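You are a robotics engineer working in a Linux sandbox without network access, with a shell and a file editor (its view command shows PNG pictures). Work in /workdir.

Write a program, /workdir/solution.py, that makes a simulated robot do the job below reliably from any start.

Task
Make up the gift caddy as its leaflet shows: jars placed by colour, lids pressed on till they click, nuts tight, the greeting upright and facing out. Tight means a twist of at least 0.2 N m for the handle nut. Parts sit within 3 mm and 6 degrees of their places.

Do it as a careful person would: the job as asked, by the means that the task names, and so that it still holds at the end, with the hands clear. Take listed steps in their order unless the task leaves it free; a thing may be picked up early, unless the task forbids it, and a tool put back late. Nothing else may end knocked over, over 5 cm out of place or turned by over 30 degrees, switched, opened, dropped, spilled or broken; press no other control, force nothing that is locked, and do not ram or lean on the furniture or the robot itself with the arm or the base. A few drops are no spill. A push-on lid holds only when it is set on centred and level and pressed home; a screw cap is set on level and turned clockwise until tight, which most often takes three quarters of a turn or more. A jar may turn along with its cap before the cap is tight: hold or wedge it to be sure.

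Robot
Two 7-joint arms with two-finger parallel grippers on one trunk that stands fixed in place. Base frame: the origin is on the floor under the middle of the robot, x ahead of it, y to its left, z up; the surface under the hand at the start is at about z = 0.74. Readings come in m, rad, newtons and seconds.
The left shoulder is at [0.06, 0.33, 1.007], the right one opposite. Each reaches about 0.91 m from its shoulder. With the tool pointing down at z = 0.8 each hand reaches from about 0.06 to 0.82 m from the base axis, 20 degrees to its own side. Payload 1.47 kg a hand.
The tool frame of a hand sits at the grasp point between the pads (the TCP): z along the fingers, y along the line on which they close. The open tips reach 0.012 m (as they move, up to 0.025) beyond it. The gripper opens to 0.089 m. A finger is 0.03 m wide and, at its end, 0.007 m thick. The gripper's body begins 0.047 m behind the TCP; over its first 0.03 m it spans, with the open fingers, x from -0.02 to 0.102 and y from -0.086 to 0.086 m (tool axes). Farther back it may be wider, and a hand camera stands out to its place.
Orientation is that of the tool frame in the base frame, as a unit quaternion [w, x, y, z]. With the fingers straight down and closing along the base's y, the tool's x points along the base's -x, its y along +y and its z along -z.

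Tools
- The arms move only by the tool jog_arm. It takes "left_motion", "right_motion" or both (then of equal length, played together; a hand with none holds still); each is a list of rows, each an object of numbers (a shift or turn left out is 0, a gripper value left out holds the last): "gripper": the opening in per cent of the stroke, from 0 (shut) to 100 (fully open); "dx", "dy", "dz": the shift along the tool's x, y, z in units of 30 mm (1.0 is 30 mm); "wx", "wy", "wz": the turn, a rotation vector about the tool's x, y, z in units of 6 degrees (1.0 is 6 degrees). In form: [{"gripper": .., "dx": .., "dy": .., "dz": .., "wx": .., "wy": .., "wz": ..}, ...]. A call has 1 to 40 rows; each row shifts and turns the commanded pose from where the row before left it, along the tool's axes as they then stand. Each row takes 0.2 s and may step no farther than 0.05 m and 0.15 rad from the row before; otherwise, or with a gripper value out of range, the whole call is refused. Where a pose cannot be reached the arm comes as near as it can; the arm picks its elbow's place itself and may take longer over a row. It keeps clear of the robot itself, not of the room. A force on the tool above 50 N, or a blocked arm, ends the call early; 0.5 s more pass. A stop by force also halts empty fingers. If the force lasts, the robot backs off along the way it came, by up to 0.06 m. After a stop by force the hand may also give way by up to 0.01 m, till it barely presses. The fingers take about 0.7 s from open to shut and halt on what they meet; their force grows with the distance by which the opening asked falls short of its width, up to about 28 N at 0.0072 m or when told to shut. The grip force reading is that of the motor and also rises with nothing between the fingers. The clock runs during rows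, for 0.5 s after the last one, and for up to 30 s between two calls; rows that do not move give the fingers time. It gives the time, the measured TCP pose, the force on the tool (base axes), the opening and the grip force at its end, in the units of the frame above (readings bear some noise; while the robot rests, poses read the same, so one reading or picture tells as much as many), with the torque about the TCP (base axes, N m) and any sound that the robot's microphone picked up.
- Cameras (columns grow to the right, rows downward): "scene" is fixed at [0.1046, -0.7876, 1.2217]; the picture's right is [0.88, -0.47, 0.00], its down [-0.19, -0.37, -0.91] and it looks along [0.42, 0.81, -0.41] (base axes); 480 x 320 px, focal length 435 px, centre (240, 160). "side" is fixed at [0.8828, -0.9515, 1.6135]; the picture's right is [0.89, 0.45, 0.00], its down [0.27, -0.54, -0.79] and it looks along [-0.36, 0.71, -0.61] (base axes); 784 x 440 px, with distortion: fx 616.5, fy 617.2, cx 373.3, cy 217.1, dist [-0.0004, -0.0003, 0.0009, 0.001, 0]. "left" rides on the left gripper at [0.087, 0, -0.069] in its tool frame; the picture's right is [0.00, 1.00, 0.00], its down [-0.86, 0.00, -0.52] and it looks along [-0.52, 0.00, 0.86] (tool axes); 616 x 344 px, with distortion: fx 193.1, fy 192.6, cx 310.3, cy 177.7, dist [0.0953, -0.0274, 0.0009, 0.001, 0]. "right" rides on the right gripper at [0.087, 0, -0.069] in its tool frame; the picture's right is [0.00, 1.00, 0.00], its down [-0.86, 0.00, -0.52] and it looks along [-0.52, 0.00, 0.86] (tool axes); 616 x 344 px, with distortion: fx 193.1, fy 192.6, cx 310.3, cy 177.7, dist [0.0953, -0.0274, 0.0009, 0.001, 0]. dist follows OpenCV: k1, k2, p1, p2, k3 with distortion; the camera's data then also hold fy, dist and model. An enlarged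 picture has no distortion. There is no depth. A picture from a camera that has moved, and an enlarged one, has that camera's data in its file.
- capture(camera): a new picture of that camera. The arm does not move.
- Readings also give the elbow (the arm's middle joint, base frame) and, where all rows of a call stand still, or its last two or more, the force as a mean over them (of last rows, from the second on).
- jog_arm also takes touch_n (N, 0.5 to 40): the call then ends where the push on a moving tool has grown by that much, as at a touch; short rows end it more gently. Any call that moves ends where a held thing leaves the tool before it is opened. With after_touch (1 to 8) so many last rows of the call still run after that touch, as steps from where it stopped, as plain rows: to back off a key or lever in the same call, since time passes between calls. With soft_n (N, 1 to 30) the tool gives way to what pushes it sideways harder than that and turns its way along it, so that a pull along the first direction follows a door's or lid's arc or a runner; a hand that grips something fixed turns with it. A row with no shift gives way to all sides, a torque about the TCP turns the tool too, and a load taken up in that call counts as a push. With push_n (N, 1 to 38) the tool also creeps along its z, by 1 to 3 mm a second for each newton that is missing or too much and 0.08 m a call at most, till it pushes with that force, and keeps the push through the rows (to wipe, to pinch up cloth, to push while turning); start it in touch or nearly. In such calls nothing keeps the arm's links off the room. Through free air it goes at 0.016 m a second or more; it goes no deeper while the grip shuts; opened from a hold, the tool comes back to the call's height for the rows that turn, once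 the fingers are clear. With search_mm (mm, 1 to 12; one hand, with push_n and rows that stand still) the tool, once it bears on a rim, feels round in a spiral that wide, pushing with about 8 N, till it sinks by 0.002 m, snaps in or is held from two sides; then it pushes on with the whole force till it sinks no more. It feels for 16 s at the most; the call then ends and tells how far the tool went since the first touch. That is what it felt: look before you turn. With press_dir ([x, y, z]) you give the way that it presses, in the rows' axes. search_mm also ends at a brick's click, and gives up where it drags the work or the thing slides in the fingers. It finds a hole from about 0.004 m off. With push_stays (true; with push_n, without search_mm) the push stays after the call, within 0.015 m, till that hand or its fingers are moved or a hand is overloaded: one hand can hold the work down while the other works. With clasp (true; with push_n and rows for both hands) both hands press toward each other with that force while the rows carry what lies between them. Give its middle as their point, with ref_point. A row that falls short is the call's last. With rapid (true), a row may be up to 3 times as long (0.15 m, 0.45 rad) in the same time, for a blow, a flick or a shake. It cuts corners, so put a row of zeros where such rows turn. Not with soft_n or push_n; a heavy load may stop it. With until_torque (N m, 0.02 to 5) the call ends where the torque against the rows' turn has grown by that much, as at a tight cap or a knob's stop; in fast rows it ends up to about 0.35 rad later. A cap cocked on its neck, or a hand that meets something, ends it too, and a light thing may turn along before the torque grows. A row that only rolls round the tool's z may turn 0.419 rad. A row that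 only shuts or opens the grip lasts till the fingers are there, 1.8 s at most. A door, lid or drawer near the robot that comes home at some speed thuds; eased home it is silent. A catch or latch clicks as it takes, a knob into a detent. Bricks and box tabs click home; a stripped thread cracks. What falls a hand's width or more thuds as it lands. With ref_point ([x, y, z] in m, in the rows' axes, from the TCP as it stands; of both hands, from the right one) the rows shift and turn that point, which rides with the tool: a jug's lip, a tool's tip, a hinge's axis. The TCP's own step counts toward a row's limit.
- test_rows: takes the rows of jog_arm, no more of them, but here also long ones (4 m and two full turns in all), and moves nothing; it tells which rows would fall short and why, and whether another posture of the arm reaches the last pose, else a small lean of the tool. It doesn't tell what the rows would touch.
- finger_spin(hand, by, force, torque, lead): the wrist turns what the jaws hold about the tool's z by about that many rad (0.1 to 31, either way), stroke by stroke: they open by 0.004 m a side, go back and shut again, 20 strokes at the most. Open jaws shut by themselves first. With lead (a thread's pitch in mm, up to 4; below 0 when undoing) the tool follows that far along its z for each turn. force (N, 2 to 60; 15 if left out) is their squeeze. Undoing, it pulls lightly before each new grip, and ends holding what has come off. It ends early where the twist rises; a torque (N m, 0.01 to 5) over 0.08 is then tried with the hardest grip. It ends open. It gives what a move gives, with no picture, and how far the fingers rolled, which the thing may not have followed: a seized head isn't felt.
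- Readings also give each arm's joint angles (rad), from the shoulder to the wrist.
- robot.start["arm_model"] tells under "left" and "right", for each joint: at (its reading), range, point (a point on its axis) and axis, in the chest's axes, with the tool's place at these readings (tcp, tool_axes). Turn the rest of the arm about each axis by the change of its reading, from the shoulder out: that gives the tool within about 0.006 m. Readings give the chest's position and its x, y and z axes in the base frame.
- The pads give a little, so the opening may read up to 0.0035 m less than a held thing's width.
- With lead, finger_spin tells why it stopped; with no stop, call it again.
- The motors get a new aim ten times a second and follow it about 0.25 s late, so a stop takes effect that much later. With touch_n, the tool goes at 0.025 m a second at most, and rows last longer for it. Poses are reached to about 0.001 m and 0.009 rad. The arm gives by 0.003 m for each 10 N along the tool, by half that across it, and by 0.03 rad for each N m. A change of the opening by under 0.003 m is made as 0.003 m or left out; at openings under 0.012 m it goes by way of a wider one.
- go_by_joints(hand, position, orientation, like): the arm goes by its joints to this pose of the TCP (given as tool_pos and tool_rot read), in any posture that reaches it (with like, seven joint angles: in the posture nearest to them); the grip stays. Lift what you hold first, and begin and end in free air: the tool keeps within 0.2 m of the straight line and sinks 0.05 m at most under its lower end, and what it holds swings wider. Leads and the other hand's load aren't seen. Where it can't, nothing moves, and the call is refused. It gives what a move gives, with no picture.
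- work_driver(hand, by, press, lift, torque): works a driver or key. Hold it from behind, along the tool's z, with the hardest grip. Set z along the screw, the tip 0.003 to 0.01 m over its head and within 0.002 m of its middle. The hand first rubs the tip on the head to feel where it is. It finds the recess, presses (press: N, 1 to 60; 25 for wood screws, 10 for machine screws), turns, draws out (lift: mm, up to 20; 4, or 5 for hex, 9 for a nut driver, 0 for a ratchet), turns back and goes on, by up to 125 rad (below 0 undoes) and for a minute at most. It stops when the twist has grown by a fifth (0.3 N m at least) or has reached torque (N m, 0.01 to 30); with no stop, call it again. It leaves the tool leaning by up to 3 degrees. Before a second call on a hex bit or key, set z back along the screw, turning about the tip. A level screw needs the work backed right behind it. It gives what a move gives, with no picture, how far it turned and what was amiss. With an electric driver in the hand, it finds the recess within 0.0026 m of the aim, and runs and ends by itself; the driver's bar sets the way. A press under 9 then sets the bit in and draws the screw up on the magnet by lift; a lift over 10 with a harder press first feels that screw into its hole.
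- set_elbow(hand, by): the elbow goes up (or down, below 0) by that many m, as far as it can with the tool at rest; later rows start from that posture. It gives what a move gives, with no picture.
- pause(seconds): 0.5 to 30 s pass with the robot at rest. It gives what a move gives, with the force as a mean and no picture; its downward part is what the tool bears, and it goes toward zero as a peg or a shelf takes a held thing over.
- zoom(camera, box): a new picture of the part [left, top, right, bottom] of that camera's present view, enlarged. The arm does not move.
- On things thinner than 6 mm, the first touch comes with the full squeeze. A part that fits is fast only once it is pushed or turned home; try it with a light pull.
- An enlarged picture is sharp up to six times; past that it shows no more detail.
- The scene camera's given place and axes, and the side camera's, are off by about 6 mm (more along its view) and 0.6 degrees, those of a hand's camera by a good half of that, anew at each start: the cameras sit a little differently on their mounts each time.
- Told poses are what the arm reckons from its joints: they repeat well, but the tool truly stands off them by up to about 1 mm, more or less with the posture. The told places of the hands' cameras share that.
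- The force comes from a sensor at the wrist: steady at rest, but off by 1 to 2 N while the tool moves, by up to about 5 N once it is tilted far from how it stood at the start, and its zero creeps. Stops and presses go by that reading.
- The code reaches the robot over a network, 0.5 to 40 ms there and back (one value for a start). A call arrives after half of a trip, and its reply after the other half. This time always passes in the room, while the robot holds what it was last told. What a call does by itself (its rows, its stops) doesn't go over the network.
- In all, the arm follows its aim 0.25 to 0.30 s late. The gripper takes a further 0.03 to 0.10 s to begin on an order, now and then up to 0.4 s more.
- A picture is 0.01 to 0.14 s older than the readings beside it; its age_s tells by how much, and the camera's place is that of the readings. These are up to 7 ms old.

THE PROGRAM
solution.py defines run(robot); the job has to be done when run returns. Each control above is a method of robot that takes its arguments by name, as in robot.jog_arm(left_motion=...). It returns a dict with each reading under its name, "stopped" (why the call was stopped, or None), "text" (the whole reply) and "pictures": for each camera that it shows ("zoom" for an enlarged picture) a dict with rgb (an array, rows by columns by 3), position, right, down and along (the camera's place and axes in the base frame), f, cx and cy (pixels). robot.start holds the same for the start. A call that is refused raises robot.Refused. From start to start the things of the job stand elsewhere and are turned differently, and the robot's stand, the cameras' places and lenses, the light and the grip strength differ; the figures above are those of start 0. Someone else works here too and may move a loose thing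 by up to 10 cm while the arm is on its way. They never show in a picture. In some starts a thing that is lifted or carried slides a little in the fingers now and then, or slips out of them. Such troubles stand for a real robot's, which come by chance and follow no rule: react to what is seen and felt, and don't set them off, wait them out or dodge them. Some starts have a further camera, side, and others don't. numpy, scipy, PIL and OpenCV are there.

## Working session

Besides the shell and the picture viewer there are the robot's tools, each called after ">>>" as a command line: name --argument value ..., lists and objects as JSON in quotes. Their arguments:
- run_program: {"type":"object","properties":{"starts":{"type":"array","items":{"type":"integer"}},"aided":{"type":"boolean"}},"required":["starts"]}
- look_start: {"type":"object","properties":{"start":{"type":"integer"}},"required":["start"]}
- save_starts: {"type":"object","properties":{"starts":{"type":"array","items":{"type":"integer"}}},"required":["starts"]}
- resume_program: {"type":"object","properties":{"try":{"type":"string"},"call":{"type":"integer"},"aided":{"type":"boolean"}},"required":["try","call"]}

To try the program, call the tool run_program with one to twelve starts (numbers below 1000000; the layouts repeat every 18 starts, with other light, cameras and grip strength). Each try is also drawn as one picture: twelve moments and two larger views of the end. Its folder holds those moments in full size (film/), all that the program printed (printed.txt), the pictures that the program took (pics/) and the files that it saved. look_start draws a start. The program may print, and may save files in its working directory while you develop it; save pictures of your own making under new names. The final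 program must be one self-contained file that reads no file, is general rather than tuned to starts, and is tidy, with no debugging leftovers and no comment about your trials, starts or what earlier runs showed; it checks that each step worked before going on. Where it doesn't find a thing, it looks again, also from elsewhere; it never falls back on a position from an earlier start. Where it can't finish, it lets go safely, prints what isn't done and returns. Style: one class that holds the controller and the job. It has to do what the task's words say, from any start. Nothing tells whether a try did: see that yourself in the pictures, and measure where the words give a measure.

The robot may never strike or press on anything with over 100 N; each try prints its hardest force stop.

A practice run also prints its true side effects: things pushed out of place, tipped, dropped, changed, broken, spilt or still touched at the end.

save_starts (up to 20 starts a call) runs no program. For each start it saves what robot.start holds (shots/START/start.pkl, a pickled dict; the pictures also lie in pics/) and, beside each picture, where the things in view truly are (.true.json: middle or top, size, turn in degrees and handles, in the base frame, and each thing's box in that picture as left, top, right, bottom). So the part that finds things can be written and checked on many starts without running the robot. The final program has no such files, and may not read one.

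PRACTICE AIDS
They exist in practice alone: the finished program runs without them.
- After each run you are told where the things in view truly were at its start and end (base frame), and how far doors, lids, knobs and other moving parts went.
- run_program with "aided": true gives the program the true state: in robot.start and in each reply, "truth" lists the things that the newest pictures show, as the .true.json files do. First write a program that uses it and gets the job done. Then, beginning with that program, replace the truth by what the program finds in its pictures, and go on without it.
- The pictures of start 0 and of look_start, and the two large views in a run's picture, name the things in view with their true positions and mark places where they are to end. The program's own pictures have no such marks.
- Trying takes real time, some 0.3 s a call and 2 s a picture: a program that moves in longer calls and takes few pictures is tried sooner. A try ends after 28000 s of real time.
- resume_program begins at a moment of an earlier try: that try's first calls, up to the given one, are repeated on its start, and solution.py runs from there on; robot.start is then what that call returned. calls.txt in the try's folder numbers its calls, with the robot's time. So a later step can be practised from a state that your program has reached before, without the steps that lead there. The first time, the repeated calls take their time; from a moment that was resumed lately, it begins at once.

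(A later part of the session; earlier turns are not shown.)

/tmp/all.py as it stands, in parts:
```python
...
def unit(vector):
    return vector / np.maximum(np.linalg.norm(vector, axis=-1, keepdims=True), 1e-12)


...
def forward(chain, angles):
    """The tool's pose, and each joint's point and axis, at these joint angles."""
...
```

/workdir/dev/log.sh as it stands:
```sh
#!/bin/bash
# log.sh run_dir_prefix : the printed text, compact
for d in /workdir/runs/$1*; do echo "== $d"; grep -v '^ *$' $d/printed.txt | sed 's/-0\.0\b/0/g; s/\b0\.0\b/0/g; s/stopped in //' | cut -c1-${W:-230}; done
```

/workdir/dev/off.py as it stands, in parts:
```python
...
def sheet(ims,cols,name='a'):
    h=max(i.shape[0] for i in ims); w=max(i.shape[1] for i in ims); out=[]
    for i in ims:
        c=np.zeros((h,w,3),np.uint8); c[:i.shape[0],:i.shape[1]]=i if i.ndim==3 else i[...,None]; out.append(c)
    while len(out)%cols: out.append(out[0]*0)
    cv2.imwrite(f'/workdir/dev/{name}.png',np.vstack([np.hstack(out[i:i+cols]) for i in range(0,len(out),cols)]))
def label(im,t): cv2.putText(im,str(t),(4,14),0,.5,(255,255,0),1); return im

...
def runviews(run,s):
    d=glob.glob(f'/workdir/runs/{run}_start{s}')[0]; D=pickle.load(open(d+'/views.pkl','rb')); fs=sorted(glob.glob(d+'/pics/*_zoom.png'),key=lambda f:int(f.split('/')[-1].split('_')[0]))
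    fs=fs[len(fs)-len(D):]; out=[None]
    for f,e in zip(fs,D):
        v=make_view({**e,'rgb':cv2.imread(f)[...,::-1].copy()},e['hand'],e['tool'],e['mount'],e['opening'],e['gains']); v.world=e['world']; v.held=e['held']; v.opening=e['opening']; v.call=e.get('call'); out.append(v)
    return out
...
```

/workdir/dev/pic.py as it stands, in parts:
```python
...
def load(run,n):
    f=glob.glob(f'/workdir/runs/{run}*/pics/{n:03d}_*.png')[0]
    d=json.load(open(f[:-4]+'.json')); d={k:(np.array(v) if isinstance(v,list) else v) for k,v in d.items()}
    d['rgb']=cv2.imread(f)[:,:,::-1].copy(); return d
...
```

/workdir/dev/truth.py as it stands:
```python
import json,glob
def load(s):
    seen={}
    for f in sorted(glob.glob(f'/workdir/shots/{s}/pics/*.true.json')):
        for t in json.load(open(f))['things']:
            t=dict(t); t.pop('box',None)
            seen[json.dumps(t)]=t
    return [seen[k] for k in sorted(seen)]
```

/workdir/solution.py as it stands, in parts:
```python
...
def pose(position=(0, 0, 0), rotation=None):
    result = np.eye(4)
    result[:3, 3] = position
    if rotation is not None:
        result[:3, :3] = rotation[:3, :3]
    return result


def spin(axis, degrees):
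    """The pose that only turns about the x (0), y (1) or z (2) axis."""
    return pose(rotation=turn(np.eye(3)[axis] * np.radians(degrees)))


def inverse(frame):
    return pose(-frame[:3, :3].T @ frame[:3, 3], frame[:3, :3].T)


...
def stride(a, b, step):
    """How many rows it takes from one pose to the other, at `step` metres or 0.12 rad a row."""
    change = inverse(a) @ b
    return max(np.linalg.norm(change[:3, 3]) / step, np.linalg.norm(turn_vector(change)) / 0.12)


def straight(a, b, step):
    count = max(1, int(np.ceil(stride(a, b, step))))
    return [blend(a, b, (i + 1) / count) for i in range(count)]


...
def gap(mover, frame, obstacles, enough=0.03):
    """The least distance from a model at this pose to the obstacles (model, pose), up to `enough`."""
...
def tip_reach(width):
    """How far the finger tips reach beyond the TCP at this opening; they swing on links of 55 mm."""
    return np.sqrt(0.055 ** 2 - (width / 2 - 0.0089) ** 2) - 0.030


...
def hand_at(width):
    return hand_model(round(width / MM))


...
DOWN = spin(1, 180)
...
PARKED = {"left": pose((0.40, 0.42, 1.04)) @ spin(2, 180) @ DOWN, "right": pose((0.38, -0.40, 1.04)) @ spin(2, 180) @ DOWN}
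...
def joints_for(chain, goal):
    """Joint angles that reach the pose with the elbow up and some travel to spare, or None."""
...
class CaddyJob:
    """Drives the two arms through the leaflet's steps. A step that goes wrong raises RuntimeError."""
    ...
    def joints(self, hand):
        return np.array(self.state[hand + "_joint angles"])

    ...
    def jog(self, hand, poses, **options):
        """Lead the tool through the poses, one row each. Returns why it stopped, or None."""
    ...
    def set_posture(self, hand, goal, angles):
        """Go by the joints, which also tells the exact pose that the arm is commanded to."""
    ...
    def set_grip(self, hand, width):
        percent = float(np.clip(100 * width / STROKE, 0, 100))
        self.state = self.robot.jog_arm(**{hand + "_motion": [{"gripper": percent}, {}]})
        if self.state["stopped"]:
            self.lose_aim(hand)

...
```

View /workdir/runs/019_start28/film.png

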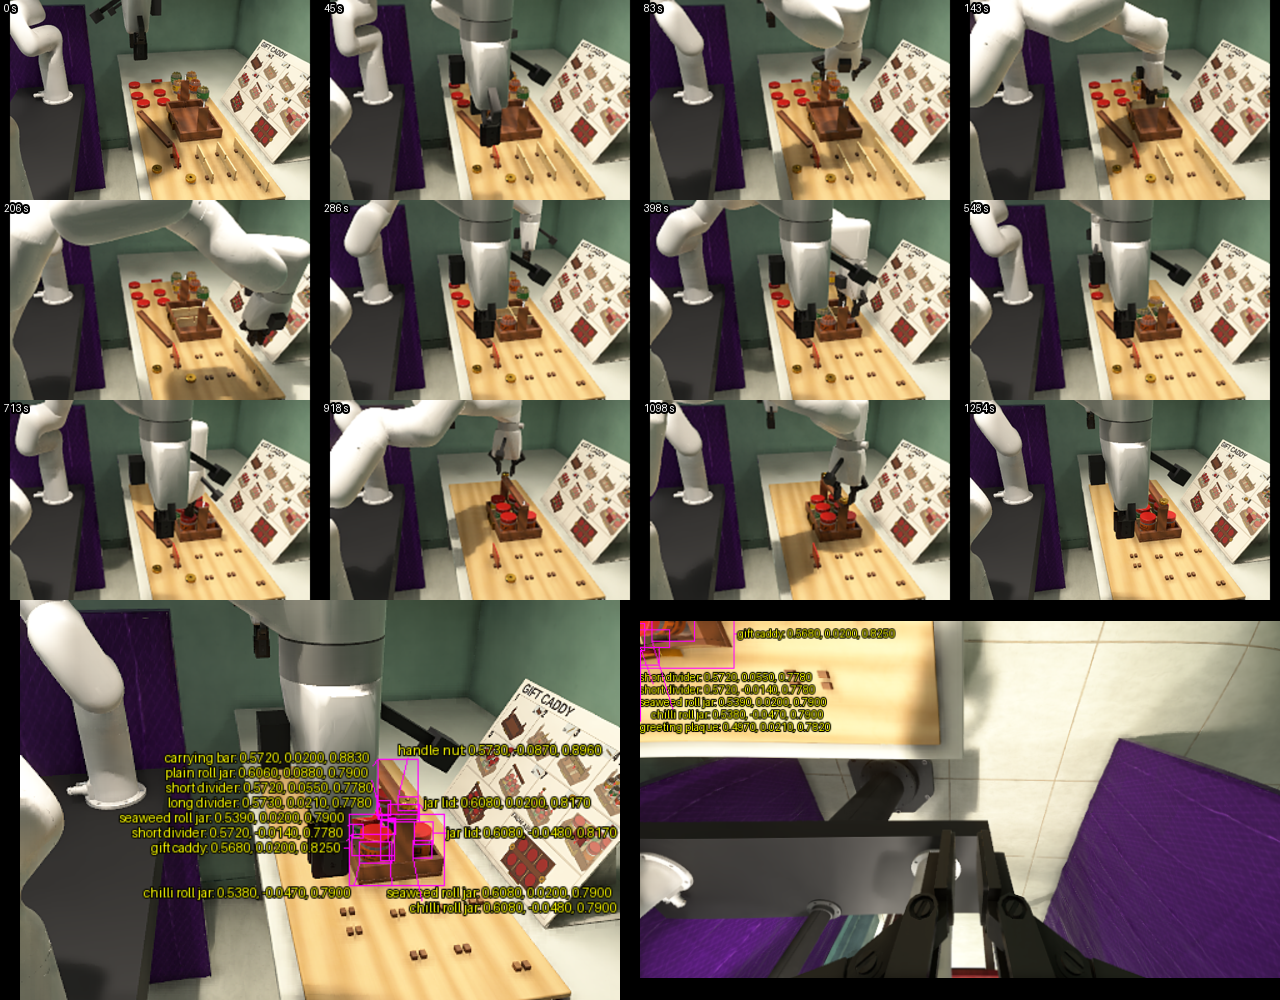

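```bash
cd /workdir && W=200 dev/log.sh 019_start28 | head -120; cat runs/019_start28/calls.txt | head -20
```

```text
== /workdir/runs/019_start28
[1] [2] [3] [4] [5] [6] [7] CAL left 0.8936521022258862 0.2577589252313938 0
[8] [9] [10] [11] [12] CAL right 0.7876664330763841 0.2552666044809474 0
[13] [14] [15] [16] CK 46 PLAN 102.9 short divider 1 right 0 True
[17] CONFIRM short divider 1 0.91 [0 0.2 0 0 0 0.2]
[18] CONFIRM short divider 1 0.96 [0.1 -0.1 0 0 0 0.2]
GRIP right short divider 1 4.0 25.5 [-0.4 0.5 -0.2 0.1 -0.1 0.2]
[19] TRACK 0.84 [-0.1 -0.1 0.3 0 -0.1 0] [20] [21] HELD 0.94 [0.2 0 -0.7 0.1 0.6 0.2] TRACK 0.86 [0.2 -0.1 0.1 0 0 0.1] ARRIVE [-0.3 0.2 -1.2 -0.2 0 0.3] LOWER row 20  [-0.7 0.1 0.8 -0.2 -0.1 0.3] [-0
[22] TRACK 0.82 [-0.9 -0.2 0 0 0 0] [23] CONFIRM short divider 1 0.77 [-0.4 -0.1 0.6 0 0 0]
DONE short divider 1 [-0.1 0.1 0.7 0 0 0]
CK 69 PLAN 152.8 short divider 0 right 0 True
[24] CONFIRM short divider 0 0.95 [0.9 -0.2 0 0 0 0.4]
[25] CONFIRM short divider 0 0.94 [-0.3 -0.3 0 0 0 0]
GRIP right short divider 0 4.0 25.7 [-0.2 -0.3 0 0 -0.3 -0.1]
[26] TRACK 0.81 [0.2 0.3 -0.1 0 0 0] [27] [28] HELD 0.94 [0.9 -0.1 -0.4 0.2 0.5 0.2] TRACK 0.88 [0.1 0.1 0 0 0 0] ARRIVE [-0.1 -0.3 -0.5 0 0 -0.2] LOWER row 22  [0 0.1 0.1 0 -0.2 -0.2] [-0.3, -0.1, 0.
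[29] TRACK 0.84 [0 -0.4 0.1 0 0 0] [30] CONFIRM short divider 0 0.81 [-0.5 -0.1 0.4 0 0 -0.2]
DONE short divider 0 [-0.3 0.4 0.4 0 0 -0.1]
CK 91 PLAN 194.9 long divider 2 right 13 True
[31] CONFIRM long divider 2 1.0 [0.1 0.8 0 0 0 0]
[32] CONFIRM long divider 2 0.99 [0.2 0.1 0 0 0 0]
GRIP right long divider 2 4.0 25.6 [0 -0.1 0.4 0.1 -0.2 0.1]
[33] TRACK 0.83 [-0.7 0.1 -0.6 0 0 0] [34] [35] HELD 1.0 [-0.9 -0.3 -0.5 0.2 1.0 0.3] TRACK 0.85 [0.1 0 0.9 0 0 0] ARRIVE [-0.6 -0.1 1.0 -0.2 0 -0.2] LOWER row 22  [0.3 -0.2 4.0 0.3 0 0.1] [0.1, -0.8,
[36] TRACK 0.79 [0 0.2 -0.9 0 0 0] [37] CONFIRM long divider 2 0.88 [-0.2 1.0 1.1 0 0 -0.1]
DONE long divider 2 [0.1 0.8 2.0 0 0 0]
CK 113 PLAN 236.0 orange jar 7 left 0 True
[38] CONFIRM orange jar 7 0.75 [-0.4 0.7 0 0 0 0]
[39] CONFIRM orange jar 7 0.68 [0.1 0 0 0 0 0]
GRIP left orange jar 7 51.1 27.9 [-0.3 0.3 0.7 -0.1 -0.1 0]
[40] TRACK 0.91 [0.2 0.1 -0.2 0 0 0.4] [41] [42] HELD 0.61 [0.5 0.1 0.9 -0.1 0 0] TRACK 0.85 [0.3 -0.2 0.4 0 0 0.1] ARRIVE [-0.5 0.3 1.2 -0.2 0 -0.1] LOWER row 23  [0.1 -0.7 0.3 -0.2 0 -0.1] [0.2, 0.3
[43] TRACK 0.89 [-0.1 0 0.1 0 0 0] [44] CONFIRM orange jar 7 0.76 [-0.2 0.6 0 0 0 0]
DONE orange jar 7 [0.1 -0.3 0 0 0 0]
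CK 136 PLAN 281.4 green jar 6 left 0 True
[45] CONFIRM green jar 6 0.79 [-0.3 0.4 0 0 0 0]
[46] CONFIRM green jar 6 0.75 [0 -0.1 0 0 0 0]
GRIP left green jar 6 52.0 28.0 [0.4 0.1 0 0 0.1 -0.2]
[47] TRACK 0.81 [-0.1 -0.2 0.1 0 0 -0.1] [48] [49] HELD 0.68 [0.1 0 -1.0 0 -0.6 0] TRACK 0.81 [0.5 0 -0.1 0 0 0.1] ARRIVE [-0.2 -0.1 -0.4 0.1 -0.2 -0.1] LOWER row 22  [0.7 -0.2 1.3 0.1 -0.2 -0.1] [0.1
[50] TRACK 0.85 [-0.3 -0.2 -0.1 0 0 0] [51] CONFIRM green jar 6 0.8 [-1.1 0.3 0 0 0 -0.1]
DONE green jar 6 [0.2 0.4 0.1 0 0 0]
CK 158 PLAN 320.3 yellow jar 3 left 0 True
[52] CONFIRM yellow jar 3 0.76 [-1.1 -2.1 0 0 0 0]
[53] CONFIRM yellow jar 3 0.72 [0.4 -0.1 0 0 0 0]
GRIP left yellow jar 3 52.0 27.8 [0 0.1 0 0 0 0.1]
[54] TRACK 0.82 [-0.1 0.1 0.2 0 -0.1 0] [55] [56] HELD 0.7 [0.4 -0.1 -1.0 0 -0.4 0] TRACK 0.85 [-0.3 -0.2 0 0 0 -0.1] ARRIVE [0 -0.1 -0.6 0 -0.1 -0.1] LOWER row 23  [0.9 -0.3 1.2 0.1 0 -0.1] [0.3, 0.6
[57] TRACK 0.86 [0.5 0.1 -0.2 0 0 0.1] [58] CONFIRM yellow jar 3 0.74 [0.1 0.5 0 0 0 0]
DONE yellow jar 3 [0.6 0.3 0.2 0 0 -0.1]
CK 180 PLAN 359.5 orange jar 8 left 0 True
[59] CONFIRM orange jar 8 0.8 [-0.4 0.4 0 0 0 0]
[60] CONFIRM orange jar 8 0.71 [0.6 0 0 0 0 0]
GRIP left orange jar 8 51.7 27.6 [-0.2 -0.1 0.1 -0.1 0 0.1]
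[61] TRACK 0.9 [-0.6 0.3 0 0 0 -0.1] [62] [63] HELD 0.73 [-0.4 0.1 0.6 0 0 0] TRACK 0.86 [0.3 0.1 -0.1 0 0 0.1] ARRIVE [0.3 -0.2 -0.9 -0.2 0 0] LOWER row 24  [0.7 0 -0.1 -0.2 0 0] [0.5, 0.4, 0]
[64] TRACK 0.9 [-0.5 0 0.2 0 0 0] [65] CONFIRM orange jar 8 0.77 [-0.6 0 0 0 0 0]
DONE orange jar 8 [0.8 -0.1 -0.2 0 0 0]
CK 202 PLAN 400.1 green jar 5 left 0 True
[66] CONFIRM green jar 5 0.83 [-0.2 0.3 0 0 0 0]
[67] CONFIRM green jar 5 0.7 [0.2 -0.1 0 0 0 0]
GRIP left green jar 5 51.1 27.7 [-0.4 0.5 -0.3 -0.1 0 0.1]
[68] TRACK 0.92 [0.3 -0.2 -0.1 0 0 0] [69] [70] HELD 0.73 [0.2 0 0 0 -0.1 0] TRACK 0.87 [0.2 -0.3 0.1 0 0 0.1] ARRIVE [-0.3 0.1 -0.2 0.2 0.2 0.1] LOWER row 23  [0.5 -0.4 -0.1 0.2 0.1 0.1] [0.4, 0.8, 0
[71] TRACK 0.9 [-0.1 0.2 -0.3 0 0 0] [72] CONFIRM green jar 5 0.76 [-0.2 0 0 0 0 0]
DONE green jar 5 [0.5 -0.4 0.3 0 0 0]
CK 224 PLAN 440.4 yellow jar 4 left -10 True
[73] CONFIRM yellow jar 4 0.79 [0.2 -0.1 0 0 0 0]
[74] CONFIRM yellow jar 4 0.66 [0.2 -0.2 0 0 0 0]
GRIP left yellow jar 4 51.7 27.8 [-0.5 -0.2 0.7 0 -0.1 0]
[75] TRACK 0.87 [0.1 0.1 -0.2 0 0 0] [76] [77] HELD 0.75 [0.4 -0.1 -0.5 0.1 -0.7 0] TRACK 0.82 [0.1 -0.2 -0.1 0 0 0.1] ARRIVE [-0.6 0.2 -0.6 -0.1 -0.2 0] LOWER row 23  [0 -0.3 1.3 -0.1 -0.2 0] [0.1, 0
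[78] TRACK 0.89 [0 0.1 -0.1 0 0 0] [79] CONFIRM yellow jar 4 0.74 [-0.7 0.6 0 0 0 0]
DONE yellow jar 4 [-0.6 0.2 0.1 0 0 0]
CK 246 PLAN 479.9 lid 9 left 0 True
[80] CONFIRM lid 9 0.94 [-0.4 -0.9 0 0 0 0]
[81] CONFIRM lid 9 0.8 [0.2 -0.4 0 0 0 0]
GRIP left lid 9 54.4 27.5 [-0.2 -0.2 -0.1 0.2 0 -0.1]
[82] TRACK 0.89 [0.2 0.4 0.5 0 0 0] CONFIRM yellow jar 3 0.73 [-0.5 0 0 0 0 0]
[83] [84] HELD 0.58 [-0.1 0 0.3 0 -0.3 0] TRACK 0.74 [0 0.5 0 0 0 0] ARRIVE [0 0.4 -0.1 -0.2 0.1 -0.2] LOWER row 13  [-0.3 0.5 1.5 -0.2 0.1 -0.2] [0, 0.6, 0.5]
PRESS None [-0.5 0.6 -4.0 0 0 0] [0.3 0.5 1.7 -0.2 -0.4 -0.3] [-1.8  1.4  9.9] None
PRESS None [-1.8 0.9 -8.0 0 0 0] [0.4 0.2 1.5 -0.2 -0.6 -0.3] [-1.6  1.8 15.2] None
SOUND 269 snap
PRESS None [-3.3 1.5 -12.0 0 0 0] [0.2 0.3 0.1 -0.4 -0.9 -0.3] [-1.2  1.2 18.9] snap
[85] TRACK 0.88 [0 -0.4 0.1 0.1 0 -0.1] [86] CONFIRM lid 9 0.55 [-2.2 -1.0 0 0 0 0]
DONE lid 9 [-2.6 -0.1 -0.2 -0.1 0 0.1]
CK 274 PLAN 527.3 lid 14 left 0 True
[87] CONFIRM lid 14 0.98 [0.3 -1.0 0 0 0 0]
[88] CONFIRM lid 14 0.78 [0.5 -0.2 0 0 0 0]
GRIP left lid 14 54.0 27.9 [-0.3 -0.1 0.1 0.3 0.2 -0.3]
[89] TRACK 0.86 [-0.1 -0.3 -0.2 0 0 0] CONFIRM yellow jar 4 0.76 [-0.1 -0.2 0 0 0 0]
[90] [91] HELD 0.77 [0.3 0 0.3 0 -0.7 0] TRACK 0.87 [-0.1 -0.4 0.3 0 0 0] ARRIVE [0.5 -0.2 0.2 0 0.1 -0.1] LOWER row 16  [1.1 -0.5 0.8 0.1 0 -0.1] [0.2, 0.4, 0.3]
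PRESS None [-1.1 0.6 -4.0 0 0 0] [0.3 -0.3 1.3 0.1 -0.4 -0.1] [-1.3  0.9  8.2] None
PRESS None [-2.4 1.3 -8.0 0 0 0] [0.4 -0.2 1.1 0 -0.6 -0.1] [-0.9  0.5 13.2] None
PRESS None [-3.8 1.9 -12.0 0 0 0] [0.4 -0.3 0.9 -0.1 -0.9 -0.1] [-1.   0.8 16.4] None
SOUND 298 snap
PRESS None [-5.1 2.6 -16.0 0 0 0] [0 -0.2 0.1 -0.2 -0.9 -0.1] [-1.1  1.  20.6] snap
[92] TRACK 0.9 [0.1 0.2 -0.3 0 0 0] [93] CONFIRM lid 14 0.88 [0.2 -0.3 0 0 0 0]
DONE lid 14 [1.2 -0.9 0.3 0 0 0]
CK 303 PLAN 575.7 lid 10 left 0 True
[94] CONFIRM lid 10 0.89 [0.8 0.6 0 0 0 0]
[95] CONFIRM lid 10 0.75 [0.7 0 0 0 0 0]
GRIP left lid 10 53.6 27.9 [0.1 -0.3 0.2 -0.1 0 0]
[96] TRACK 0.9 [0.2 0.1 0.3 0 0 0] CONFIRM green jar 6 0.75 [0.4 0 0 0 0 0]
[97] [98] HELD 0.79 [-0.6 0 1.3 0 -0.6 0] TRACK 0.83 [0.2 -0.1 -0.1 0 0 0] ARRIVE [0.2 -0.5 0.6 0 -0.2 0] LOWER row 17  [0.2 -0.6 1.1 0.1 -0.1 0] [-0.3, 0.6, 0.3]
PRESS None [-0.9 0.3 -4.0 0 0 0] [0.7 -0.5 1.7 0 -0.3 0] [-1.2  1.9  8.7] None
SOUND 325 snap
PRESS None [-2.5 1.5 -8.0 0 0 0] [0.4 -0.1 0.5 -0.1 -0.5 0] [-0.9  1.5 12.3] snap
[99] TRACK 0.86 [-0.2 0 0.1 0 0 0] [100] CONFIRM lid 10 0.85 [-0.1 -0.2 0 0 0 0]
DONE lid 10 [0.3 -0.7 -0.1 0 0 0]
CK 330 PLAN 620.6 lid 11 left 0 True
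[101] CONFIRM lid 11 0.88 [0.7 0.5 0 0 0 0]
[102] CONFIRM lid 11 0.78 [0.8 -0.1 0 0 0 0]
GRIP left lid 11 53.3 27.6 [0.1 0 0.1 -0.2 -0.1 0]
[103] TRACK 0.76 [-0.5 -0.2 -0.1 0 0 0] CONFIRM green jar 5 0.77 [0.2 0.1 0 0 0 0]
[104] [105] HELD 0.79 [-0.5 0 0.6 0 -0.5 0] TRACK 0.91 [0.5 0.1 0.3 0 0 0] ARRIVE [0.4 -0.1 0.4 0 -0.2 -0.3] LOWER row 16  [0.6 -0.4 1.0 0.1 -0.3 -0.3] [0.1, 0.3, 0.4]
PRESS None [-0.8 0.6 -4.0 0 0 0] [0.4 -0.4 1.5 -0.3 -0.3 0.2] [-2.3  0.9  7.8] None
PRESS None [-2.3 1.5 -8.0 0 0 0] [0.2 -0.3 1.4 -0.4 -0.5 0.3] [-0.3  0.2 11. ] None
PRESS None [-3.4 2.2 -12.0 0 0 0] [0.1 -0.1 1.3 -0.5 -0.7 0.2] [-0.7  0.2 15.6] None
PRESS None [-4.4 2.8 -16.0 0 0 0] [0.1 -0.1 1.1 -0.7 -1.0 0.2] [-1.4  1.  20.5] None
SOUND 355 snap
PRESS None [-5.6 3.6 -20.0 0 0 0] [-0.4 0.1 0 -0.6 -0.9 0.3] [-1.3  0.9 24.1] snap
[106] TRACK 0.79 [-0.1 0 -0.4 0 0 -0.1] [107] CONFIRM lid 11 0.87 [0.1 0.1 0 0 0 0]
DONE lid 11 [0.9 -0.2 0.3 0 0 0.1]
CK 360 PLAN 670.3 lid 12 left 0 True
[108] CONFIRM lid 12 0.89 [0.5 0.6 0 0 0 0]
[109] CONFIRM lid 12 0.78 [0.8 0.1 0 0 0 0]
GRIP left lid 12 54.0 27.7 [0 0.2 0.3 0 0.1 0]
1 6.6 s jog_arm
2 7.5 s go_by_joints
3 14.4 s jog_arm
4 15.4 s go_by_joints
5 15.4 s zoom
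6 18.8 s jog_arm
7 20.3 s go_by_joints
8 22.4 s jog_arm
9 22.4 s zoom
10 30.1 s jog_arm
11 30.1 s zoom
12 34.9 s jog_arm
13 34.9 s zoom
14 40.3 s jog_arm
15 41.5 s go_by_joints
16 41.5 s zoom
17 45.3 s jog_arm
18 45.3 s zoom
19 49.8 s jog_arm
20 49.9 s zoom
```

```bash
cd /workdir && mkdir -p old && cp -r src old/src_019 && cp dev/tail.py old/tail_019.py && cat > dev/t_meet.py <<'EOF'


def run(robot):
    j = CaddyJob(robot)
    def go(hand, T):
        q = joints_for(j.chains[hand], T)
        if q is None: print('no ik', hand); return False
        j.set_posture(hand, T, q)
        ok = stride(j.tool(hand), T, 0.003) < 1
        if not ok: print('missed', hand, np.round(q, 2))
        return ok
    # the left wall
    for p, yaw, pitch in (((0.40, 0.25, 1.12), 90, -60), ((0.52, 0.2, 1.10), 100, -60), ((0.45, 0.3, 1.0), 120, -60)):
        if go('left', pose(p) @ spin(2, yaw) @ spin(1, pitch) @ DOWN): robot.capture(camera='left')
    go('left', PARKED['left']); go('right', PARKED['right'])
    P = np.array([0.45, 0.05, 0.97])
    def tool(side, tilt, roll, width, dx=0, past=0):
        R = spin(0, -side * tilt) @ spin(2, 180) @ DOWN @ spin(2, roll)
        return pose(P + (dx, 0, 0)) @ R @ pose((0, 0, past - tip_reach(width)))
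    for name, a, wa, b, wb in (
            ('plate 70', tool(1, 45, 0, .036, -.035), .036, tool(-1, 45, 0, .016, .035), .016),
            ('plate 45', tool(1, 45, 0, .036, -.0225), .036, tool(-1, 45, 0, .016, .0225), .016),
            ('jar', tool(1, 45, 90, .052, 0), .052, tool(-1, 45, -90, .064, 0), .064),
            ('lid', tool(1, 90, 0, .054), .054, tool(-1, 90, -90, .066, 0, .01), .066),
            ('opp', tool(1, 90, 0, .004, -.02), .004, tool(-1, 90, 0, .016, .02, .02), .016)):
        j.set_grip('left', wa); j.set_grip('right', wb)
        back = b @ pose((0, 0, -0.1))
        if not (go('left', a) and go('right', back)): continue
        out = robot.test_rows(right_motion=[{'dz': 0.005 / 0.03}] * 20)
        print(name, 'gaps', [round(gap(hand_at(wb), back @ pose((0, 0, d)), [(hand_at(wa), a)], .1) * 1e3) for d in np.arange(1, 21) * .005])
        print(out['text'][:700])
        n = sum(gap(hand_at(wb), back @ pose((0, 0, d)), [(hand_at(wa), a)], .1) > 0.004 for d in np.arange(1, 21) * .005)
        try:
            why = j.jog('right', [back @ pose((0, 0, d)) for d in np.arange(1, n + 1) * .005] + [back @ pose((0, 0, n * .005))] * 3, touch_n=5)
            print(' jog', n, why, ((inverse(back) @ j.tool('right'))[:3, 3] * 1e3).round(1), j.joints('left'), j.joints('right'))
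        except robot.Refused as e: print('refused', str(e)[:300])
        robot.capture(camera='scene'); robot.capture(camera='right'); robot.capture(camera='left')
        j.jog('right', straight(j.aim['right'], back, 0.02))
        go('right', PARKED['right'])
    print(' ' * 2500)
EOF
grep -v '# DEV' src/p[1-8]*.py -h > solution.py && cat dev/t_meet.py >> solution.py && python3 -m py_compile solution.py && python3 -c "import cv2; print(cv2.__version__, hasattr(cv2,'createLineSegmentDetector'))"
```

```text
4.12.0 True
```

>>> run_program --starts '[24]'

```text
start 24: the program ran to its end; ended at 90 s after 62 calls; force stops 0; side effects: none; picture: runs/020_start24/film.png
truly, at the start (base frame, m): gift caddy middle [0.57, 0.07, 0.825], turned -90.0 degrees; long divider middle [0.67, -0.19, 0.77], turned -90.0 degrees; short divider middle [0.605, -0.17, 0.77], turned -90.0 degrees; short divider middle [0.54, -0.17, 0.77], turned -90.0 degrees; plain roll jar middle [0.588, 0.319, 0.782], turned -90.0 degrees; plain roll jar middle [0.718, 0.514, 0.765], turned -177.0 degrees; seaweed roll jar middle [0.673, 0.233, 0.782], turned -90.0 degrees; seaweed roll jar middle [0.588, 0.405, 0.782], turned -90.0 degrees; chilli roll jar middle [0.588, 0.233, 0.782], turned -90.0 degrees; chilli roll jar middle [0.674, 0.354, 0.782], turned -166.0 degrees; carrying bar middle [0.425, 0.07, 0.758], turned -90.0 degrees; greeting plaque middle [0.465, -0.13, 0.774], turned -90.0 degrees; handle nut middle [0.391, -0.18, 0.759], turned -118.0 degrees; handle nut middle [0.377, -0.235, 0.759], turned 178.0 degrees; jar lid middle [0.401, 0.319, 0.759], turned -54.0 degrees; jar lid middle [0.503, 0.405, 0.759], turned -90.0 degrees
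truly, at the end (base frame, m): gift caddy middle [0.57, 0.07, 0.825], turned -90.0 degrees; long divider middle [0.67, -0.19, 0.77], turned -90.0 degrees; short divider middle [0.605, -0.17, 0.77], turned -90.0 degrees; short divider middle [0.54, -0.17, 0.77], turned -90.0 degrees; plain roll jar middle [0.588, 0.319, 0.782], turned -90.0 degrees; plain roll jar middle [0.718, 0.514, 0.765], turned -177.0 degrees; seaweed roll jar middle [0.673, 0.233, 0.782], turned -90.0 degrees; seaweed roll jar middle [0.588, 0.405, 0.782], turned -90.0 degrees; chilli roll jar middle [0.588, 0.233, 0.782], turned -90.0 degrees; chilli roll jar middle [0.674, 0.354, 0.782], turned -166.0 degrees; carrying bar middle [0.425, 0.07, 0.758], turned -90.0 degrees; greeting plaque middle [0.465, -0.13, 0.774], turned -90.0 degrees; handle nut middle [0.391, -0.18, 0.759], turned -118.0 degrees; handle nut middle [0.377, -0.235, 0.759], turned 178.0 degrees; jar lid middle [0.401, 0.319, 0.759], turned -54.0 degrees; jar lid middle [0.503, 0.405, 0.759], turned -90.0 degrees
```

```bash
cd /workdir && W=700 dev/log.sh 020; ls runs/020_start24/pics | grep png | wc -l; cat runs/020_start24/calls.txt | grep capture; cat dev/mont.py
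```

```text
== /workdir/runs/020_start24
missed left [ 0.65  0.53  0.    1.18 -0.79  2.16 -0.95]
plate 70 gaps [67, 65, 63, 61, 60, 59, 56, 52, 49, 46, 43, 41, 39, 38, 38, 38, 35, 33, 32, 30]
every row is in reach
 jog 20 None [ 3.000e-01 -1.000e-01  1.002e+02] [ 0.325 -0.271  0.019  2.44   0.984  0.937 -0.258] [ 0.382  0.073  0.131  2.086  0.988  0.822 -0.136]
plate 45 gaps [53, 50, 48, 46, 45, 43, 39, 35, 31, 27, 24, 20, 17, 14, 13, 13, 13, 13, 13, 11]
every row is in reach
 jog 20 None [  0.4  -0.2 100. ] [ 0.321 -0.229  0.012  2.398  0.981  0.942 -0.264] [ 0.424  0.037  0.103  2.131  1.005  0.806 -0.14 ]
jar gaps [72, 67, 62, 57, 52, 47, 42, 37, 32, 27, 22, 17, 12, 7, 2, -3, -8, -10, -10, -10]
every row is in reach
 jog 14 None [ 0.2 -0.6 69.9] [ 0.393 -0.154 -0.072  2.327  0.965  0.942 -1.834] [ 0.414 -0.079  0.093  2.21   0.99   0.846 -1.693]
lid gaps [88, 83, 78, 73, 69, 64, 59, 55, 50, 46, 41, 37, 33, 30, 27, 24, 22, 21, 20, 20]
every row is in reach
 jog 20 None [  0.   -0.3 100.1] [ 0.038  0.182 -0.005  2.409  1.599  1.555 -1.016] [ 0.182  0.241  0.166  2.327  1.84   1.356 -2.597]
opp gaps [75, 71, 66, 61, 56, 51, 46, 41, 36, 31, 26, 22, 17, 13, 10, 8, 8, 8, 8, 8]
every row is in reach
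 jog 20 None [-1.000e-01  2.000e-01  1.001e+02] [ 0.033  0.131 -0.009  2.477  1.593  1.559 -1.033] [ 0.229  0.291  0.112  2.251  1.833  1.361 -1.002]
21
2 4.8 s capture
4 6.4 s capture
13 23.5 s capture
14 23.6 s capture
15 23.6 s capture
24 37.1 s capture
25 37.1 s capture
26 37.2 s capture
35 52.2 s capture
36 52.2 s capture
37 52.3 s capture
46 68.6 s capture
47 68.7 s capture
48 68.7 s capture
57 85.4 s capture
58 85.5 s capture
59 85.5 s capture
import sys,cv2,numpy as np,glob
# mont.py run cols i j k ...  -> dev/a.png
run=glob.glob(f'/workdir/runs/{sys.argv[1]}*')[0]; cols=int(sys.argv[2])
fs=sorted(f for f in glob.glob(run+'/pics/*.png') if not f.split('/')[-1].startswith('000'))
sel=sys.argv[3:]; out='a'
if sel and sel[-1].isalpha(): out=sel.pop()
if sel: fs=[f for n in sel for f in fs if int(f.split('/')[-1].split('_')[0])==int(n)]
ims=[]
for f in fs:
    im=cv2.imread(f); c=np.zeros((346,616,3),np.uint8); s=min(616/im.shape[1],346/im.shape[0])
    if s<1: im=cv2.resize(im,None,fx=s,fy=s,interpolation=cv2.INTER_AREA)
    c[:im.shape[0],:im.shape[1]]=im[:346,:616]; cv2.putText(c,f.split('/')[-1][:-4],(4,14),0,.5,(255,255,0),1); ims.append(c)
while len(ims)%cols: ims.append(ims[0]*0)
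cv2.imwrite(f'/workdir/dev/{out}.png',np.vstack([np.hstack(ims[i:i+cols]) for i in range(0,len(ims),cols)]))
```

```bash
cd /workdir && ls runs/020_start24/pics | grep png | tr '\n' ' '; python3 - <<'EOF'
import glob,cv2,numpy as np
fs=sorted(f for f in glob.glob('/workdir/runs/020_start24/pics/*.png') if not f.split('/')[-1].startswith('000'))
sel=[fs[0],fs[1],fs[2],fs[3],fs[11],fs[12]]
ims=[]
for f in sel:
    im=cv2.imread(f); c=np.zeros((346,616,3),np.uint8); c[:im.shape[0],:im.shape[1]]=im; ims.append(c)
cv2.imwrite('/workdir/dev/a.png',np.vstack([np.hstack(ims[i:i+2]) for i in range(0,6,2)]))
EOF
```

```text
000_left.png 000_right.png 000_scene.png 000_side.png 002_left.png 006_left.png 018_scene.png 019_right.png 020_left.png 031_scene.png 032_right.png 033_left.png 044_scene.png 045_right.png 046_left.png 058_scene.png 059_right.png 060_left.png 072_scene.png 073_right.png 074_left.png 
```

View /workdir/dev/a.png

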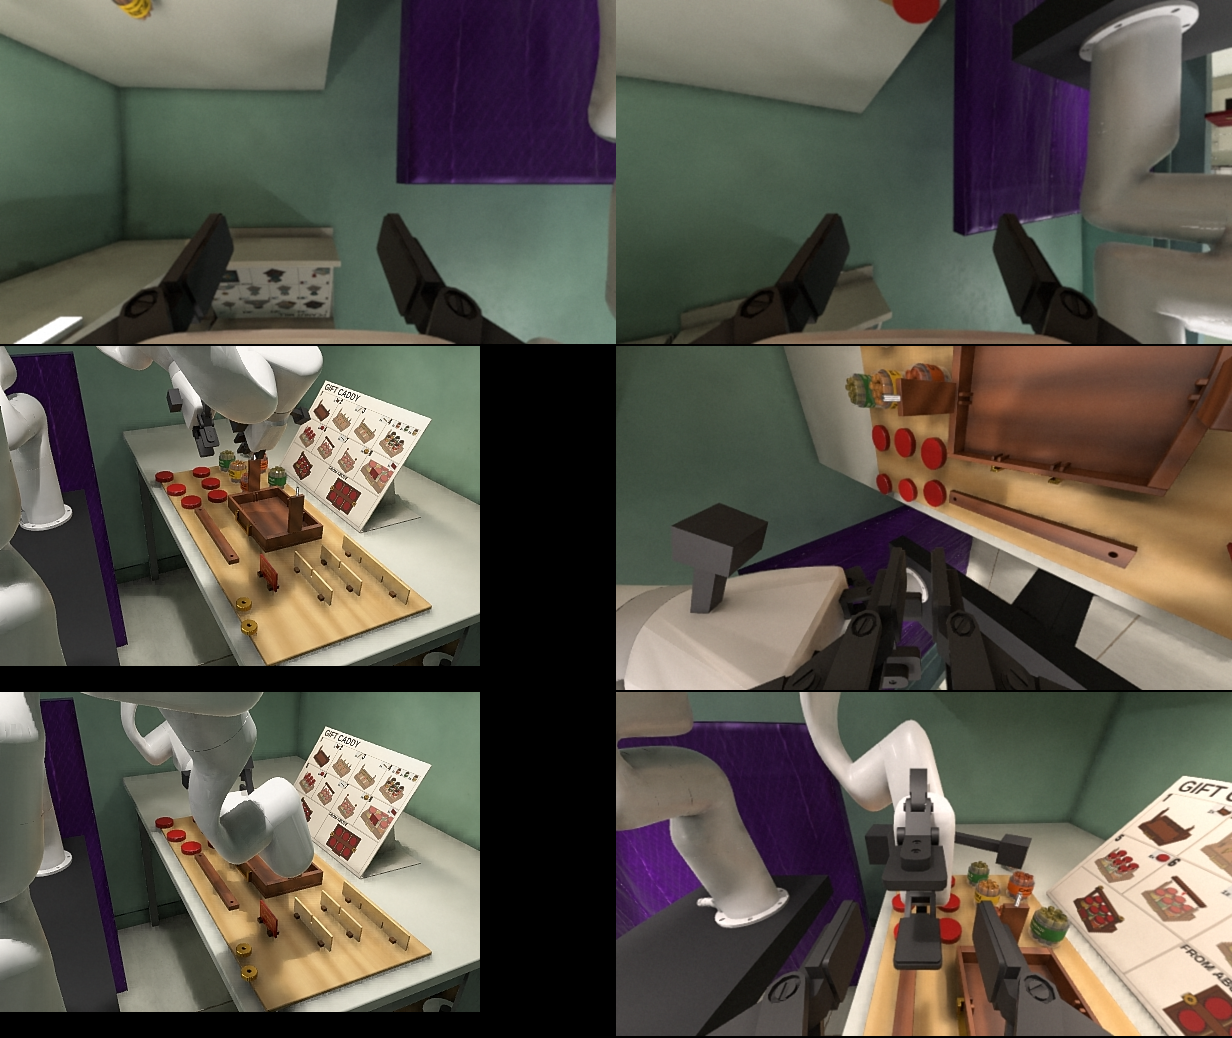

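```bash
cd /workdir/dev && cat > t.py <<'EOF'
from off import *
def ray(f,u,v):
    c=json.load(open(f'/workdir/runs/020_start24/pics/{f}_left.json'))
    K=np.array([[c['f'],0,c['cx']],[0,c.get('fy',c['f']),c['cy']],[0,0,1]])
    x=cv2.undistortPoints(np.array([[[u,v]]],float),K,np.array(c['dist']))[0,0]
    return np.array(c['position']),unit(x[0]*np.array(c['right'])+x[1]*np.array(c['down'])+np.array(c['along']))
def tri(a,b):
    (p,d),(q,e)=ray('002',*a),ray('006',*b)
    t=np.linalg.lstsq(np.c_[d,-e],q-p,rcond=None)[0]; return ((p+t[0]*d+q+t[1]*e)/2-[.5445,.07,0]).round(3), np.linalg.norm(p+t[0]*d-q-t[1]*e).round(4)
print('shelf wall corner',tri((332,228),(256,265)),'shelf front corner',tri((340,265),(275,313)),'partition',tri((397,183),(338,231)),tri((409,184),(350,235)),'table',tri((325,90),(246,112)))
for s in (23,24,29):
    L=pickle.load(open(f'/workdir/runs/019_start{s}/log.pkl','rb')); ck=pickle.load(open(sorted(glob.glob(f'/workdir/runs/019_start{s}/ck_*'))[0],'rb')); b=ck['board'].frame
    for n,name,kw,r in L:
        if 'blocked' in (r.get('stopped') or ''):
            q=np.array(r['left_joint angles']); T,P,A=forward(ck['chains']['left'],q)
            print(s,n,name,r['stopped'][:90],q, 'board',b[:2,3].round(3)); print(((P-b[:3,3]*(1,1,0))*1e3).round().astype(int)[[1,3,5,6]].tolist(), (T[:3,3]-b[:3,3]*(1,1,0)).round(3), np.array(r['left_elbow'])-b[:3,3]*(1,1,0))
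print(ck['chains']['left'].points.round(3), ck['chains']['left'].axes.round(2), ck['chains']['left'].limits)
EOF
python3 t.py
```

```text
shelf wall corner (array([-0.235,  0.875,  1.302]), np.float64(0.0037)) shelf front corner (array([-0.238,  0.678,  1.359]), np.float64(0.0064)) partition (array([-0.339,  0.514,  1.1  ]), np.float64(0.0022)) (array([-0.347,  0.48 ,  1.1  ]), np.float64(0.0008)) table (array([-0.207,  0.896,  0.73 ]), np.float64(0.0034))
23 389 jog_arm stopped in row 34 (left hand): the arm was blocked (forearm on something outside); the com [ 0.625 -0.997 -0.822  2.649 -0.525  1.384 -1.431] board [0.445 0.019]
[[-385, 311, 1007], [-547, 475, 1196], [-198, 432, 1184], [-130, 400, 1086]] [-0.139  0.379  0.938] [-0.54607888  0.47521467  1.196     ]
23 443 jog_arm stopped in row 34 (left hand): the arm was blocked (forearm on something outside); the com [ 0.628 -0.995 -0.826  2.646 -0.524  1.391 -1.429] board [0.445 0.019]
[[-385, 311, 1007], [-546, 475, 1196], [-197, 432, 1184], [-130, 401, 1085]] [-0.14   0.38   0.938] [-0.54617888  0.47521467  1.1962    ]
23 494 jog_arm stopped in row 34 (left hand): the arm was blocked (forearm on something outside); the com [ 0.63  -0.995 -0.831  2.646 -0.525  1.386 -1.421] board [0.445 0.019]
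[[-385, 311, 1007], [-545, 476, 1196], [-197, 433, 1183], [-129, 401, 1085]] [-0.139  0.38   0.937] [-0.54497888  0.47631467  1.1961    ]
24 239 jog_arm stopped in row 11 (left hand): the arm was blocked (forearm on something outside); the com [-0.661  0.855  0.271  1.     0.478  1.424  1.04 ] board [0.545 0.069]
[[-485, 261, 1007], [-276, 406, 1161], [37, 565, 1146], [122, 545, 1060]] [0.154 0.456 0.944] [-0.2758183  0.4057035  1.1609   ]
24 243 jog_arm stopped in row 3 (left hand): the arm was blocked (forearm on something outside); the comm [-0.67   0.852  0.267  0.942  0.469  1.477  1.051] board [0.545 0.069]
[[-485, 261, 1007], [-277, 407, 1162], [32, 574, 1168], [118, 554, 1083]] [0.15  0.466 0.966] [-0.2768183  0.4074035  1.162    ]
29 282 jog_arm stopped in row 11 (left hand): the arm was blocked (forearm on something outside); the com [-0.599  1.012  0.335  0.733  0.436  1.592  1.15 ] board [0.545 0.022]
[[-485, 308, 1007], [-249, 449, 1120], [69, 597, 1145], [151, 559, 1062]] [0.169 0.46  0.951] [-0.24830747  0.44880678  1.1198    ]
29 334 jog_arm stopped in row 11 (left hand): the arm was blocked (forearm on something outside); the com [-0.599  1.005  0.328  0.747  0.422  1.588  1.175] board [0.545 0.022]
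[[-485, 308, 1007], [-249, 449, 1122], [68, 597, 1145], [149, 561, 1059]] [0.166 0.464 0.946] [-0.24930747  0.44910678  1.1222    ]
[[ 0.06   0.33   1.007]
 [ 0.06   0.33   1.007]
 [ 0.06   0.33   1.3  ]
 [ 0.113  0.33   1.3  ]
 [ 0.035  0.33   1.643]
 [ 0.035  0.33   1.643]
 [-0.041  0.33   1.74 ]] [[ 0.  0. -1.]
 [-0.  1.  0.]
 [-0. -0. -1.]
 [ 0.  1. -0.]
 [-0. -0. -1.]
 [ 0.  1. -0.]
 [ 0. -0. -1.]] [[-3.05433  3.05433]
 [-2.02458  2.05949]
 [-3.05433  3.05433]
 [-0.05236  3.15905]
 [-3.05433  3.05433]
 [-1.65806  3.10669]
 [-3.05433  3.05433]]
```

```bash
cd /workdir/dev
cat > t.py <<'EOF'
from off import *
ims=[]
V=runviews('019',20)
for v in V[-6:]: ims.append(label(v.rgb[...,::-1].copy(),'20'))
sheet(ims,2)
print(len(V))
EOF
python3 t.py
```

```text
76
```

View /workdir/dev/a.png

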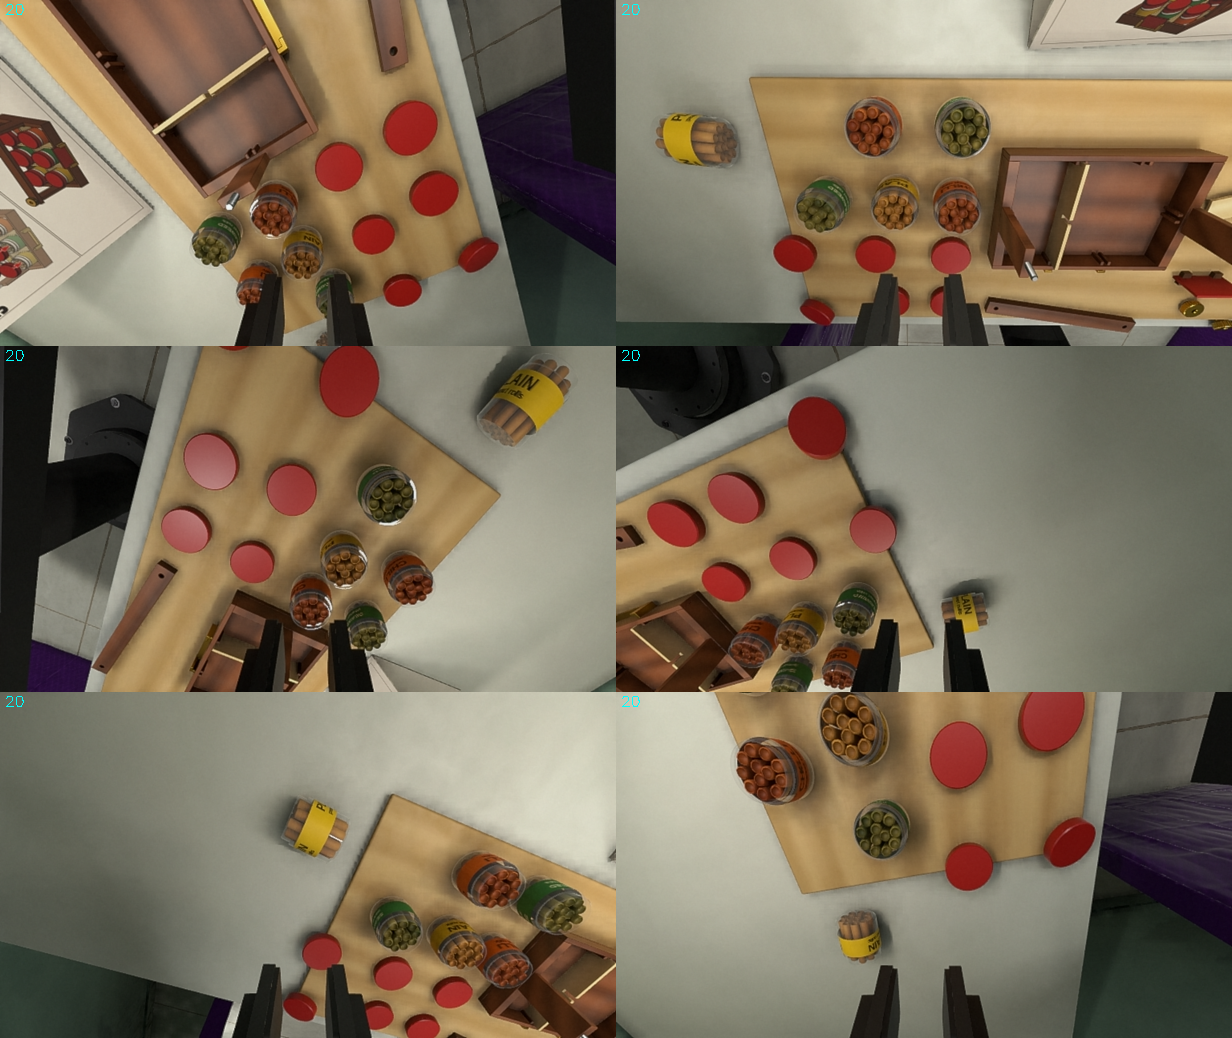

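```bash
cd /workdir/dev && cat > t.py <<'EOF'
from off import *
ims=[]
V=runviews('019',20)
for i in (54,59,60): ims.append(label(V[i].rgb[...,::-1].copy(),i))
V=runviews('019',28)
for v in V[::-1]:
    if v.held and v.held[0].startswith('plaque'): last=v
k=V.index(last) if False else [i for i,v in enumerate(V) if v is last][0]
for i in (k-2,len(V)-1,13): ims.append(label(V[i].rgb[...,::-1].copy(),i))
sheet(ims,2)
EOF
python3 t.py
```

```text
Traceback (most recent call last):
  File "/workdir/dev/t.py", line 7, in <module>
    if v.held and v.held[0].startswith('plaque'): last=v
       ^^^^^^
AttributeError: 'NoneType' object has no attribute 'held'
```

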